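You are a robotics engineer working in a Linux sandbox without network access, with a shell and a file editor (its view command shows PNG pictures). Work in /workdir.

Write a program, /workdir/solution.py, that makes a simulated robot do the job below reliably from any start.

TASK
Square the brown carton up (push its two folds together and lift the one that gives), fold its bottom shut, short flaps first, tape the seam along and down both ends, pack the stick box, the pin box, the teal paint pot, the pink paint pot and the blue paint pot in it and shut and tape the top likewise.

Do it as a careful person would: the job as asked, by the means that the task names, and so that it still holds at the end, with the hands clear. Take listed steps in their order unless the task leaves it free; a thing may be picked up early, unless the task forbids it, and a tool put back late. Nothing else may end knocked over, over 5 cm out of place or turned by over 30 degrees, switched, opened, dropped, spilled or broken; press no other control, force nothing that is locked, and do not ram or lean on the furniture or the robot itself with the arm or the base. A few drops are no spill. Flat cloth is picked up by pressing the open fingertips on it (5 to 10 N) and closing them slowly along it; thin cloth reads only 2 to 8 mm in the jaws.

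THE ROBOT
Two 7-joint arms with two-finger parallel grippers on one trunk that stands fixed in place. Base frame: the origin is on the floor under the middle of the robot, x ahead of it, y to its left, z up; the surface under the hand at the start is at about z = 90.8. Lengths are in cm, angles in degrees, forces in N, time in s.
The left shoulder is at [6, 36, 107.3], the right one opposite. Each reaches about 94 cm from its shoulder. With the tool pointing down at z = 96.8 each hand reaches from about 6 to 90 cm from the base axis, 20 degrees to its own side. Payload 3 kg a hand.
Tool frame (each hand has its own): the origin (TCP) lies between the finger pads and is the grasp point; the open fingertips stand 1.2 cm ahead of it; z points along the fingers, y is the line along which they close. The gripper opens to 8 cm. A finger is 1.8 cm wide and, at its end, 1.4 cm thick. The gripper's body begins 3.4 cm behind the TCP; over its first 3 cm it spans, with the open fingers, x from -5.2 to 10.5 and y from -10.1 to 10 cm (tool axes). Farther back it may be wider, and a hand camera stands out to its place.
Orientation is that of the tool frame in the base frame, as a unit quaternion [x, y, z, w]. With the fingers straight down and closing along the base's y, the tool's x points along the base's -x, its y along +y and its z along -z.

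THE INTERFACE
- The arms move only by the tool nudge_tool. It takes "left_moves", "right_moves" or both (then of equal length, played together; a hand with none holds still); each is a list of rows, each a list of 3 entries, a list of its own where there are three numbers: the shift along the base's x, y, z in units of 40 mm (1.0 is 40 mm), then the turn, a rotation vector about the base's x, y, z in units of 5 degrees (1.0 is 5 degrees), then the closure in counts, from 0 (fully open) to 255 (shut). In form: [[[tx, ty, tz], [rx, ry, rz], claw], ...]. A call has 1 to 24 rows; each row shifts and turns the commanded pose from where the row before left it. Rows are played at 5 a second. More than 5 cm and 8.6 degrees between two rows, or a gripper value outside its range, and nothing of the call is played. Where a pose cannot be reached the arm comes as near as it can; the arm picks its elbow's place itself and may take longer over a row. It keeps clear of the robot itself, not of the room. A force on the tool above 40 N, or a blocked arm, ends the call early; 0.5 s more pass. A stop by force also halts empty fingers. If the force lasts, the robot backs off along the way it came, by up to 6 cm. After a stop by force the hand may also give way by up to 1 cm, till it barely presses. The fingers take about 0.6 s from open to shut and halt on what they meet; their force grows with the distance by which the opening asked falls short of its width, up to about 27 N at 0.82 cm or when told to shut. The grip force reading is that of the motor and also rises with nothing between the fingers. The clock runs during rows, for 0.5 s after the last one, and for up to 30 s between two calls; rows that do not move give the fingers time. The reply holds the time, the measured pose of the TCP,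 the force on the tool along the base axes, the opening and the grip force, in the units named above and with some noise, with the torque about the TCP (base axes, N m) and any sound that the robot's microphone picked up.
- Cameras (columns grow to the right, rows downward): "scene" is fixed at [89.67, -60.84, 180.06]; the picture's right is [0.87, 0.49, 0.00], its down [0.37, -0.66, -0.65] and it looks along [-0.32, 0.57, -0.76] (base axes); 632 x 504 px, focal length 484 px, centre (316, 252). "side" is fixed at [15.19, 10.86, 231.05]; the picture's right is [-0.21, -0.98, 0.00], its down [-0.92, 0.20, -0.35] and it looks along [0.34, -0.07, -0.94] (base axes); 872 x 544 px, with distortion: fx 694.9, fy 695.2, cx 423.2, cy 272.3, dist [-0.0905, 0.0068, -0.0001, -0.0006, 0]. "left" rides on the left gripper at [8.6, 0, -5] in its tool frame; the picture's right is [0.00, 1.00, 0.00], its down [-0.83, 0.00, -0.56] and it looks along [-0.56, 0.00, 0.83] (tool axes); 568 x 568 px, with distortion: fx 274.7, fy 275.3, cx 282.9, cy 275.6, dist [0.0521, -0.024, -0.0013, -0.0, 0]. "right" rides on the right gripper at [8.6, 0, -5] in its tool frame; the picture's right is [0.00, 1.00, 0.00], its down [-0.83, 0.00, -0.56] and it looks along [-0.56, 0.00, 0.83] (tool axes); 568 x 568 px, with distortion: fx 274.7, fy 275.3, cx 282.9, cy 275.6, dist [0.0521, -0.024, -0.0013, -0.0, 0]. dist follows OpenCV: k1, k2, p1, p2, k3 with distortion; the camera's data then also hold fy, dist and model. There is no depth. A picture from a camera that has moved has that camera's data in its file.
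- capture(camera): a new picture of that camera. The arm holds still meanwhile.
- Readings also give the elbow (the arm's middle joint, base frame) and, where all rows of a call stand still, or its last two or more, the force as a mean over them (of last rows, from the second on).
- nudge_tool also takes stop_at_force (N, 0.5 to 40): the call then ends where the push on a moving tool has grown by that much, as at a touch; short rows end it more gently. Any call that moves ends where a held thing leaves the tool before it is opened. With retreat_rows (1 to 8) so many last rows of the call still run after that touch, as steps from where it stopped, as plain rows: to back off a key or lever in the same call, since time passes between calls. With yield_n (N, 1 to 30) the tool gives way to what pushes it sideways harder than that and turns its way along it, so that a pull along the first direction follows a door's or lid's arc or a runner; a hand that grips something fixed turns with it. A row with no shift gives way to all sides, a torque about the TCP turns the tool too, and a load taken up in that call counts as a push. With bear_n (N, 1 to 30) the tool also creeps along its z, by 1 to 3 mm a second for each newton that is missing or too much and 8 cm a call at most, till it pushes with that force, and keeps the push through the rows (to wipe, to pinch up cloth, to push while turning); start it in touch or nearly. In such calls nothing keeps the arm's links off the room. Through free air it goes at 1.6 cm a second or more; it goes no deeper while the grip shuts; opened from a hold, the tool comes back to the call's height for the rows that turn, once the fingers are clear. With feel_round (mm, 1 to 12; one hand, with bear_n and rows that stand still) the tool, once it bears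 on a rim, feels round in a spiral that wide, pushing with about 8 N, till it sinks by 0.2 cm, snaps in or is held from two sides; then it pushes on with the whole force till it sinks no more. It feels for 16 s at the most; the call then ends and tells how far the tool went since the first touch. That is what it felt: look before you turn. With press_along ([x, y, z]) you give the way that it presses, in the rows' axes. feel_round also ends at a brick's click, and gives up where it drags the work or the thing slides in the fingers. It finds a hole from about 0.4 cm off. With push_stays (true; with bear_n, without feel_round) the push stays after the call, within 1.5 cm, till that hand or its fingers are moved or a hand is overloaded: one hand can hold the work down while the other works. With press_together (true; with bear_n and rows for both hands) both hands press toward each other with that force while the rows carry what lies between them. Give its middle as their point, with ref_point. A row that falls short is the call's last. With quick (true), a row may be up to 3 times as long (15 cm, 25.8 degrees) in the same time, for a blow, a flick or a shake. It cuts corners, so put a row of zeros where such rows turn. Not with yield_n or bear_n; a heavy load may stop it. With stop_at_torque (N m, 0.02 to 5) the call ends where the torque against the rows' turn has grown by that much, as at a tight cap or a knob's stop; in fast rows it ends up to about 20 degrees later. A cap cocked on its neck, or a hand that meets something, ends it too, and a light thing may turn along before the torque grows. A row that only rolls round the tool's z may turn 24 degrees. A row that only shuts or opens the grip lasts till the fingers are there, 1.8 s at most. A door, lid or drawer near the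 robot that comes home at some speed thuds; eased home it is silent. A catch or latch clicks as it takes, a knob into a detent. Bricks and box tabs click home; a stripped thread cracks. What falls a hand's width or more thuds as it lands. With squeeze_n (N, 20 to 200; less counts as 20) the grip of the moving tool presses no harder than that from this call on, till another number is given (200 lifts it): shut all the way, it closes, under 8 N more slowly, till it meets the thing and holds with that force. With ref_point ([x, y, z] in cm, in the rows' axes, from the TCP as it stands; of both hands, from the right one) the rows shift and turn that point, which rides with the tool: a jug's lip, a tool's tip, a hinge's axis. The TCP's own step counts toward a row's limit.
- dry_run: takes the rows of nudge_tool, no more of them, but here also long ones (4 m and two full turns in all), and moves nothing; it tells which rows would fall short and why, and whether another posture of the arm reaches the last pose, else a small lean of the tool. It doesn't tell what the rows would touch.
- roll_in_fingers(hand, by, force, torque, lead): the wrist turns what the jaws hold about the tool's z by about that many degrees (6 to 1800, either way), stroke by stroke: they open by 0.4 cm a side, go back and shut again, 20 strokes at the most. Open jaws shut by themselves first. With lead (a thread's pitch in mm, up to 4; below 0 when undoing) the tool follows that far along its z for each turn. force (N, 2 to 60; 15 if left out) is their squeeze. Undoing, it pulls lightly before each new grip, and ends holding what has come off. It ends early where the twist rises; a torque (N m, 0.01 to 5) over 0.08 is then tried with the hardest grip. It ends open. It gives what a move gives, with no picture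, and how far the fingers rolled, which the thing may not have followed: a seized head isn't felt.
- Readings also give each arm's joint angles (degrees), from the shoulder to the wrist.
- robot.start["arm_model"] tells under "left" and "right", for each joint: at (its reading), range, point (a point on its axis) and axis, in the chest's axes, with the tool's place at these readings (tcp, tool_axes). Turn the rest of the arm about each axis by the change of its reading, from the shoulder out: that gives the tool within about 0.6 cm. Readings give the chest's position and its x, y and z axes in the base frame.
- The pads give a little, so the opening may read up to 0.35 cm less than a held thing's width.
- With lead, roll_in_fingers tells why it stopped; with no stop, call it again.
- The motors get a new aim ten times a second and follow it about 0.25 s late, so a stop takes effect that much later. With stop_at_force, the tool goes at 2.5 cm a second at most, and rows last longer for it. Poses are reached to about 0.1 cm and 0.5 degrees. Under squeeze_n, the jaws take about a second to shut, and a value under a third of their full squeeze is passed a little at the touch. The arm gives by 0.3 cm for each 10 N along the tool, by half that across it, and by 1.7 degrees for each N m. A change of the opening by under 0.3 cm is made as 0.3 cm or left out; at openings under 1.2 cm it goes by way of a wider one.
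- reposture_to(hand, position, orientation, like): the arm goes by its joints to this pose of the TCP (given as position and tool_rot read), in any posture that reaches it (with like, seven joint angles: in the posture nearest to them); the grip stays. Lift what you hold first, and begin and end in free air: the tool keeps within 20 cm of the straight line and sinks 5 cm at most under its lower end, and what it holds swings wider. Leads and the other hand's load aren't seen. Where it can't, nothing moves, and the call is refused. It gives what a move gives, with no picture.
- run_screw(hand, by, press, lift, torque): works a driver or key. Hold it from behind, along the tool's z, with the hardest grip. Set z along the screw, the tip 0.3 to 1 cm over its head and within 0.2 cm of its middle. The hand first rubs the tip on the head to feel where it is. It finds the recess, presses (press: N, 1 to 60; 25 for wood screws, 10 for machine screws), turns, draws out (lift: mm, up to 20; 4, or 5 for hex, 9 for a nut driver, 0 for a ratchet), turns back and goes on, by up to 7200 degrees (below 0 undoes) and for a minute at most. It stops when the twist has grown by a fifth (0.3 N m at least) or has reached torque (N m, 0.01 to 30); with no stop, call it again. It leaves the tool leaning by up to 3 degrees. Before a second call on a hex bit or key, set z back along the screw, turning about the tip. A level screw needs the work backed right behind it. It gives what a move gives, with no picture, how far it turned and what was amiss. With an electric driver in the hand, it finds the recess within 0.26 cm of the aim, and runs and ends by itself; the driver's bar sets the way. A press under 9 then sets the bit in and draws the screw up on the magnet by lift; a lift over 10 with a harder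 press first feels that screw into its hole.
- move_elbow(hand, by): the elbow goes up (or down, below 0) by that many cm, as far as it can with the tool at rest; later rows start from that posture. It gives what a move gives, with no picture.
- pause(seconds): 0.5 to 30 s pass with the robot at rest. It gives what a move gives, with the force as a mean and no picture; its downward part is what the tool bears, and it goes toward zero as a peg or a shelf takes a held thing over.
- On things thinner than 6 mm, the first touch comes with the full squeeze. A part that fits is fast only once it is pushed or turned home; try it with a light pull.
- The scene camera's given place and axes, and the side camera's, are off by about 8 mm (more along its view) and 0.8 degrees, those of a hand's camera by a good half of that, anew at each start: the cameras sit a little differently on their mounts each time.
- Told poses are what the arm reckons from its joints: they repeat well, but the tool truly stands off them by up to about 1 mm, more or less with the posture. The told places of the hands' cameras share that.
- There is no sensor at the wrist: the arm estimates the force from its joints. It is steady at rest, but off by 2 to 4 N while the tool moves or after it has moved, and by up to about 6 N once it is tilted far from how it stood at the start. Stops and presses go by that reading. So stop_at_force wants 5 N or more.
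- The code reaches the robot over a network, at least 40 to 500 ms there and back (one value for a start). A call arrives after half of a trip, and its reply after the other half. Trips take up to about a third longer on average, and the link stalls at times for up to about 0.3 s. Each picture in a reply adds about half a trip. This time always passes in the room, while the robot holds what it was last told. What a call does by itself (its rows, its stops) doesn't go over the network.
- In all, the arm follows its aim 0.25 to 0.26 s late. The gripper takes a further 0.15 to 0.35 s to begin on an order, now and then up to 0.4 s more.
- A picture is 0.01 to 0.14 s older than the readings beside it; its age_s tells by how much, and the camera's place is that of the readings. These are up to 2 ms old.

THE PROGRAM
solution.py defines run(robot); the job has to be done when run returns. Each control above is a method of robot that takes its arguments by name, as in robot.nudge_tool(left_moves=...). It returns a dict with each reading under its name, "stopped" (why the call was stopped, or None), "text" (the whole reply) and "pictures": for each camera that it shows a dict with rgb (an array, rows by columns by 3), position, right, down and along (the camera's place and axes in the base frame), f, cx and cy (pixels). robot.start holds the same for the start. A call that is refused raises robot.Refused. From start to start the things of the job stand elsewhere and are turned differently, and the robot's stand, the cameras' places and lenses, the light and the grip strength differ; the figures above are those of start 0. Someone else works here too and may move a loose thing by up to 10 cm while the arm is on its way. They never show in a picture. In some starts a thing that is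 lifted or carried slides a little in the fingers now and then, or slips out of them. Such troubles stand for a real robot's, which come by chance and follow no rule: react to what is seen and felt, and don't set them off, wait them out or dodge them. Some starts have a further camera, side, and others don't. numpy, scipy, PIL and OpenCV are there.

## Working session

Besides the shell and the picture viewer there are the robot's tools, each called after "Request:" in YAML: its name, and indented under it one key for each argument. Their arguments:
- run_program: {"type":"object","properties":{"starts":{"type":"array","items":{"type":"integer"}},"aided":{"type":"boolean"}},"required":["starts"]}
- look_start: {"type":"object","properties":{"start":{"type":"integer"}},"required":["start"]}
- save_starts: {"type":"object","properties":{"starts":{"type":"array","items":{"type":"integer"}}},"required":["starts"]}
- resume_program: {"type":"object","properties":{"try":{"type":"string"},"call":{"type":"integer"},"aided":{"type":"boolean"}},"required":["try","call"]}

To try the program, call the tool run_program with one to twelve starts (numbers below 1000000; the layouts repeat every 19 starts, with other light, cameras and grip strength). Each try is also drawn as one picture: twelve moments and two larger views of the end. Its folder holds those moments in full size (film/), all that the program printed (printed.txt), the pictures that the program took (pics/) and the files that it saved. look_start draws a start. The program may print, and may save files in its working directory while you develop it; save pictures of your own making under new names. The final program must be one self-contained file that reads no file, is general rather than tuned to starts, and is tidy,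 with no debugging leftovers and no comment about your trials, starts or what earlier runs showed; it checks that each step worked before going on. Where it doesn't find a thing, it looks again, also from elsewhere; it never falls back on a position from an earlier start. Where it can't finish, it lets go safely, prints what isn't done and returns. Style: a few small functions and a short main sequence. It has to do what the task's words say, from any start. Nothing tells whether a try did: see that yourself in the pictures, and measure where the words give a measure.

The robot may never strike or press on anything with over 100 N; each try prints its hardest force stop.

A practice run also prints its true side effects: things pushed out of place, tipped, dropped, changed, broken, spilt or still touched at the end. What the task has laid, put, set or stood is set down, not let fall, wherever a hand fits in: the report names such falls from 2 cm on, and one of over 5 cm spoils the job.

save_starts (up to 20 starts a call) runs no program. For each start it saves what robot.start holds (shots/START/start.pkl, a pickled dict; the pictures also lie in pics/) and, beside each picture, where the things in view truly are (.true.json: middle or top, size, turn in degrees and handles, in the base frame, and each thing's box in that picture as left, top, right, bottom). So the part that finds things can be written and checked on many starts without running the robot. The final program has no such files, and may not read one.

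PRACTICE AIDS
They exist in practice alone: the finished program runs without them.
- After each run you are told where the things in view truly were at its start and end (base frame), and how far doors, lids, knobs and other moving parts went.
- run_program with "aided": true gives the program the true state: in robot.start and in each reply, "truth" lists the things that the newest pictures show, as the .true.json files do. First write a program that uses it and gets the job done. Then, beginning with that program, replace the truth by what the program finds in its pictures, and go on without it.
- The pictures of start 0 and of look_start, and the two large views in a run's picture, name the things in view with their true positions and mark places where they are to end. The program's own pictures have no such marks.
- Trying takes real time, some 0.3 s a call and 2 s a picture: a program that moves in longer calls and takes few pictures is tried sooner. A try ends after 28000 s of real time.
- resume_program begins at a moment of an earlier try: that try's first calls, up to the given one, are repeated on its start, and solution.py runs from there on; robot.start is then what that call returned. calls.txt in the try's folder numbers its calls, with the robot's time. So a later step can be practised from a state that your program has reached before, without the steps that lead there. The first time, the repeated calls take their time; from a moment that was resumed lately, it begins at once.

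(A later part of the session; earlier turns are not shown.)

View /workdir/view/b.png

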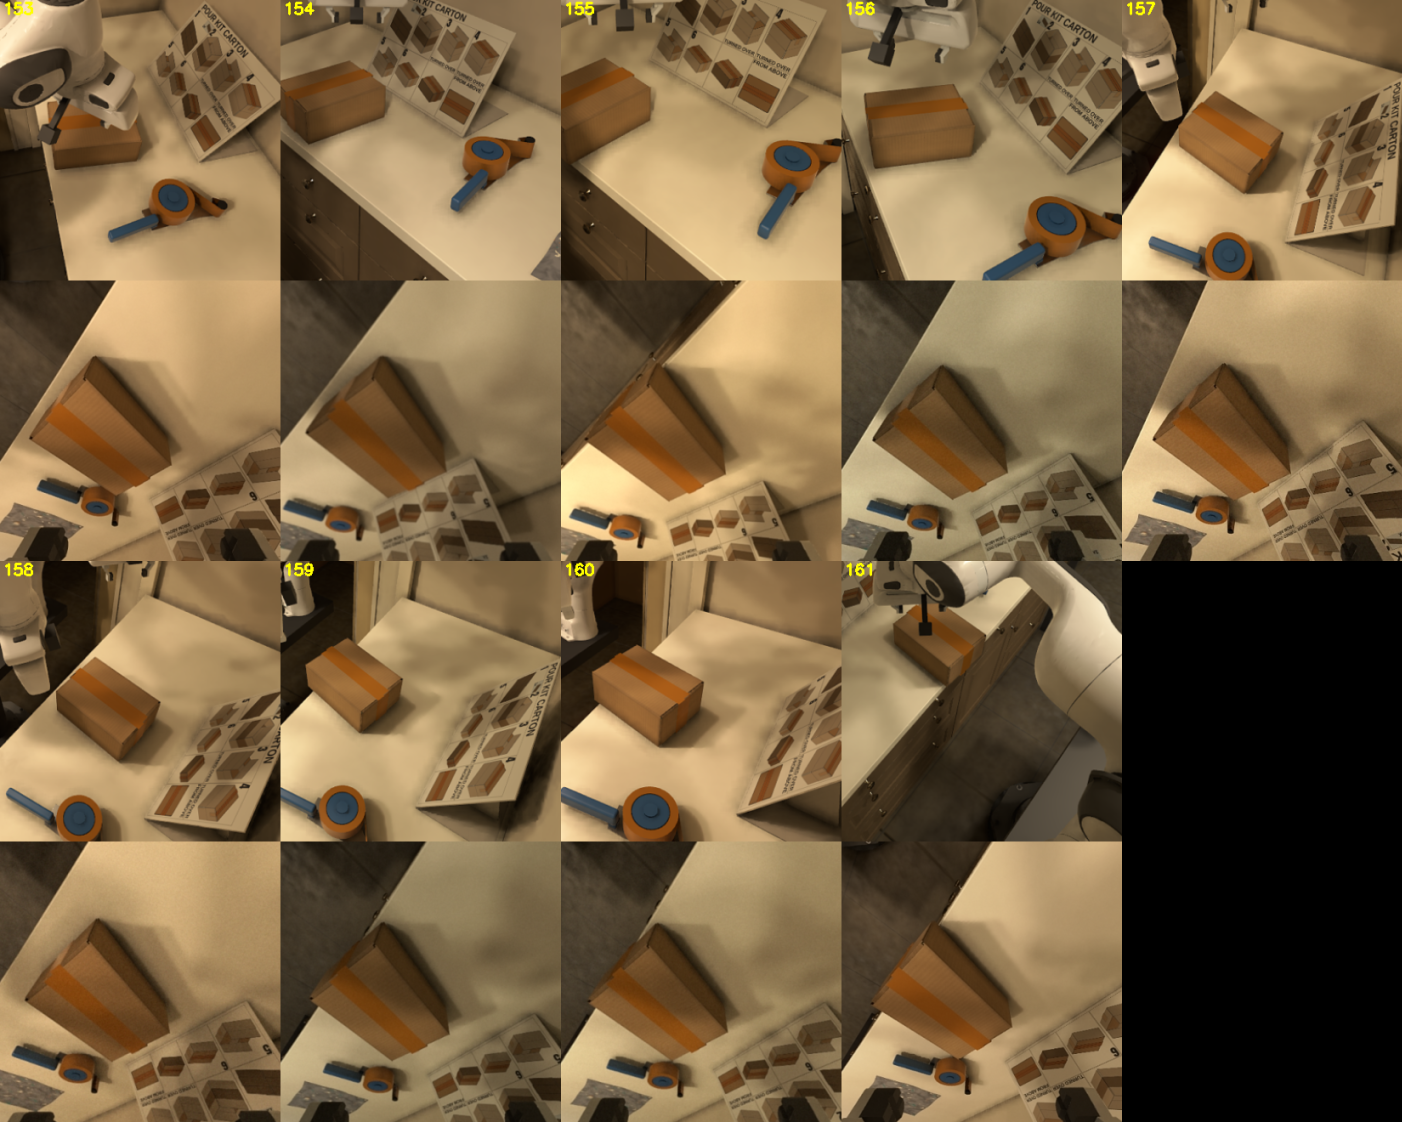

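View /workdir/view/a.png

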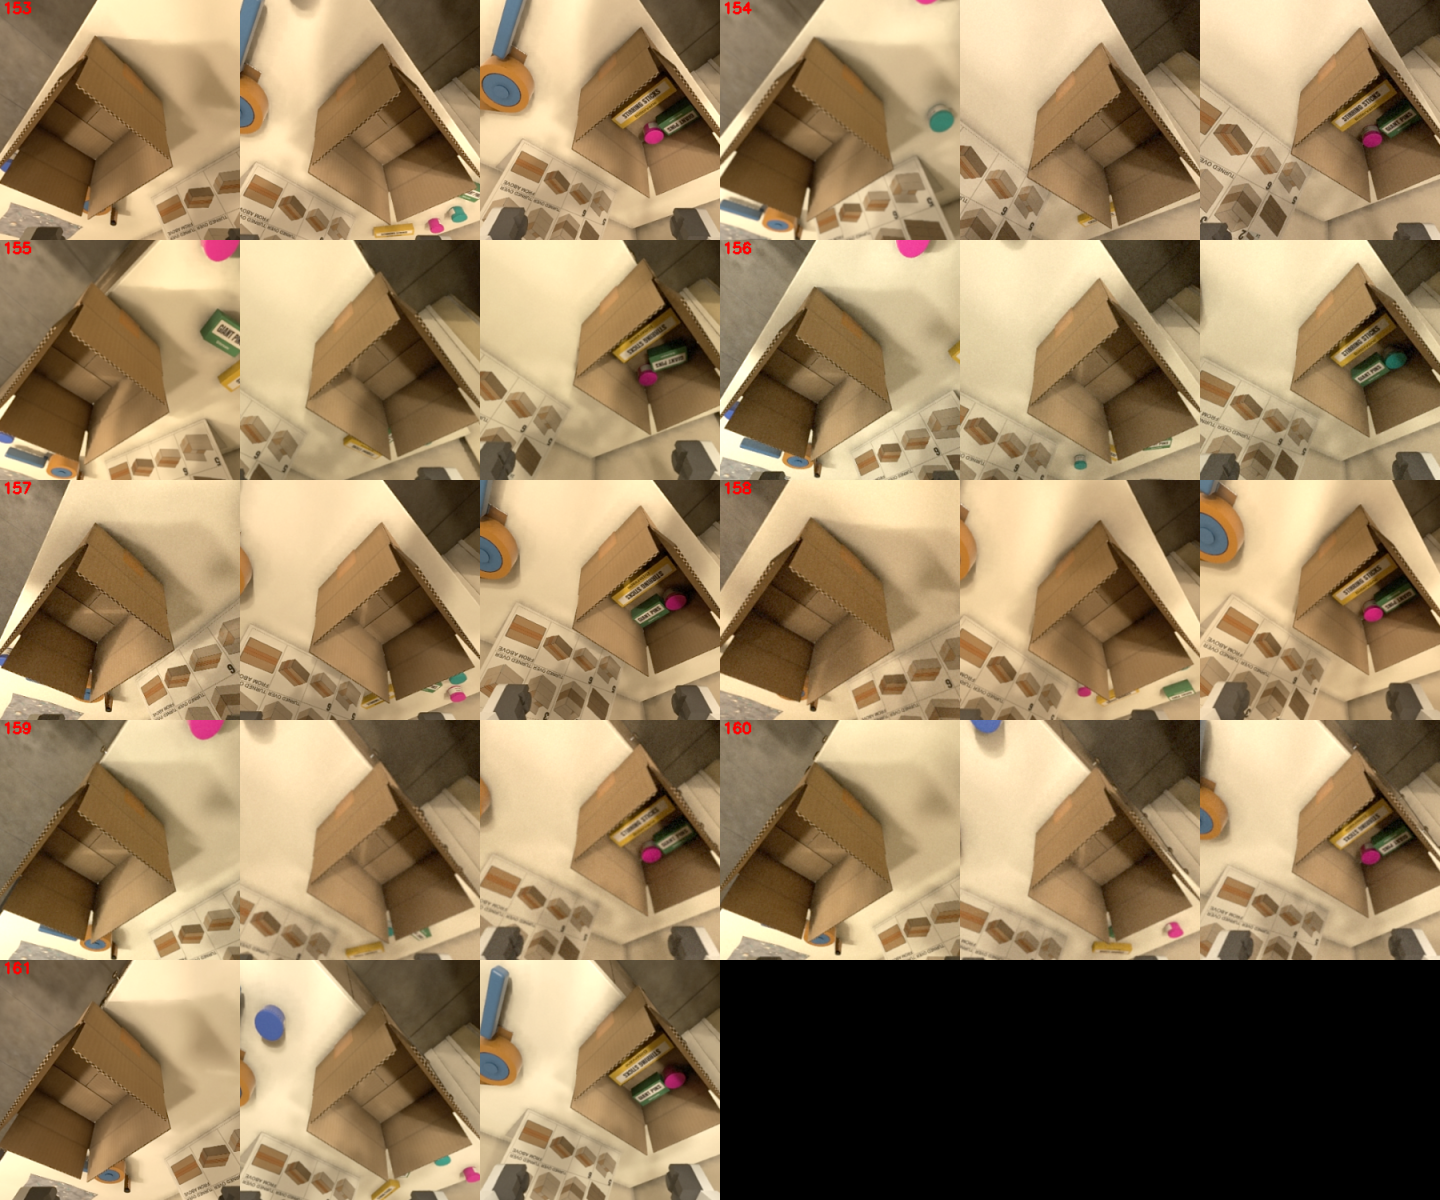

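View /workdir/view/c.png

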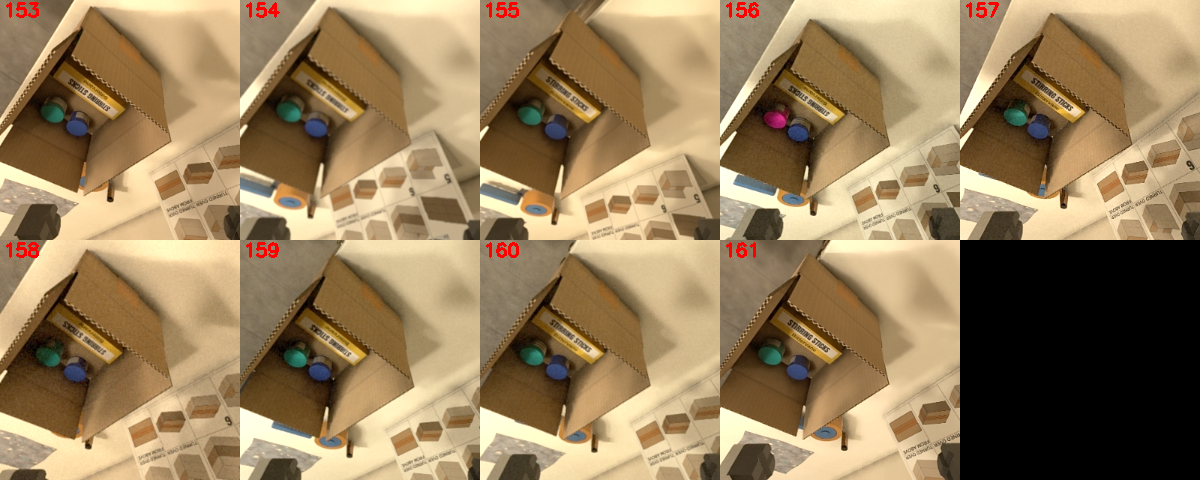

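```bash
cd /workdir; for r in runs/086_* runs/087_* runs/088_*; do cmp -s solution.py $r/solution.py || echo "differs: $r"; done; echo compared; grep -n -E "\bopen\(|pickle|truth|SAVE|LOAD|imwrite|imread|time\.sleep" solution.py || echo "no file access or debug code"; cat runs/08[678]_*/printed.txt | sed -E 's/the (pin box|stick box|[a-z]+ paint pot)/THING/; s/row [0-9]+ \([a-z]+ hand\)//' | sort | uniq -c
```

```text
compared
no file access or debug code
      1 Looking again: THING isn't in the fingers.
      8 Looking again: THING isn't where it was.
      2 Looking again: stopped in : the held thing left the tool; the commanded pose is now the measured one.
     19 The carton is packed and taped.
```

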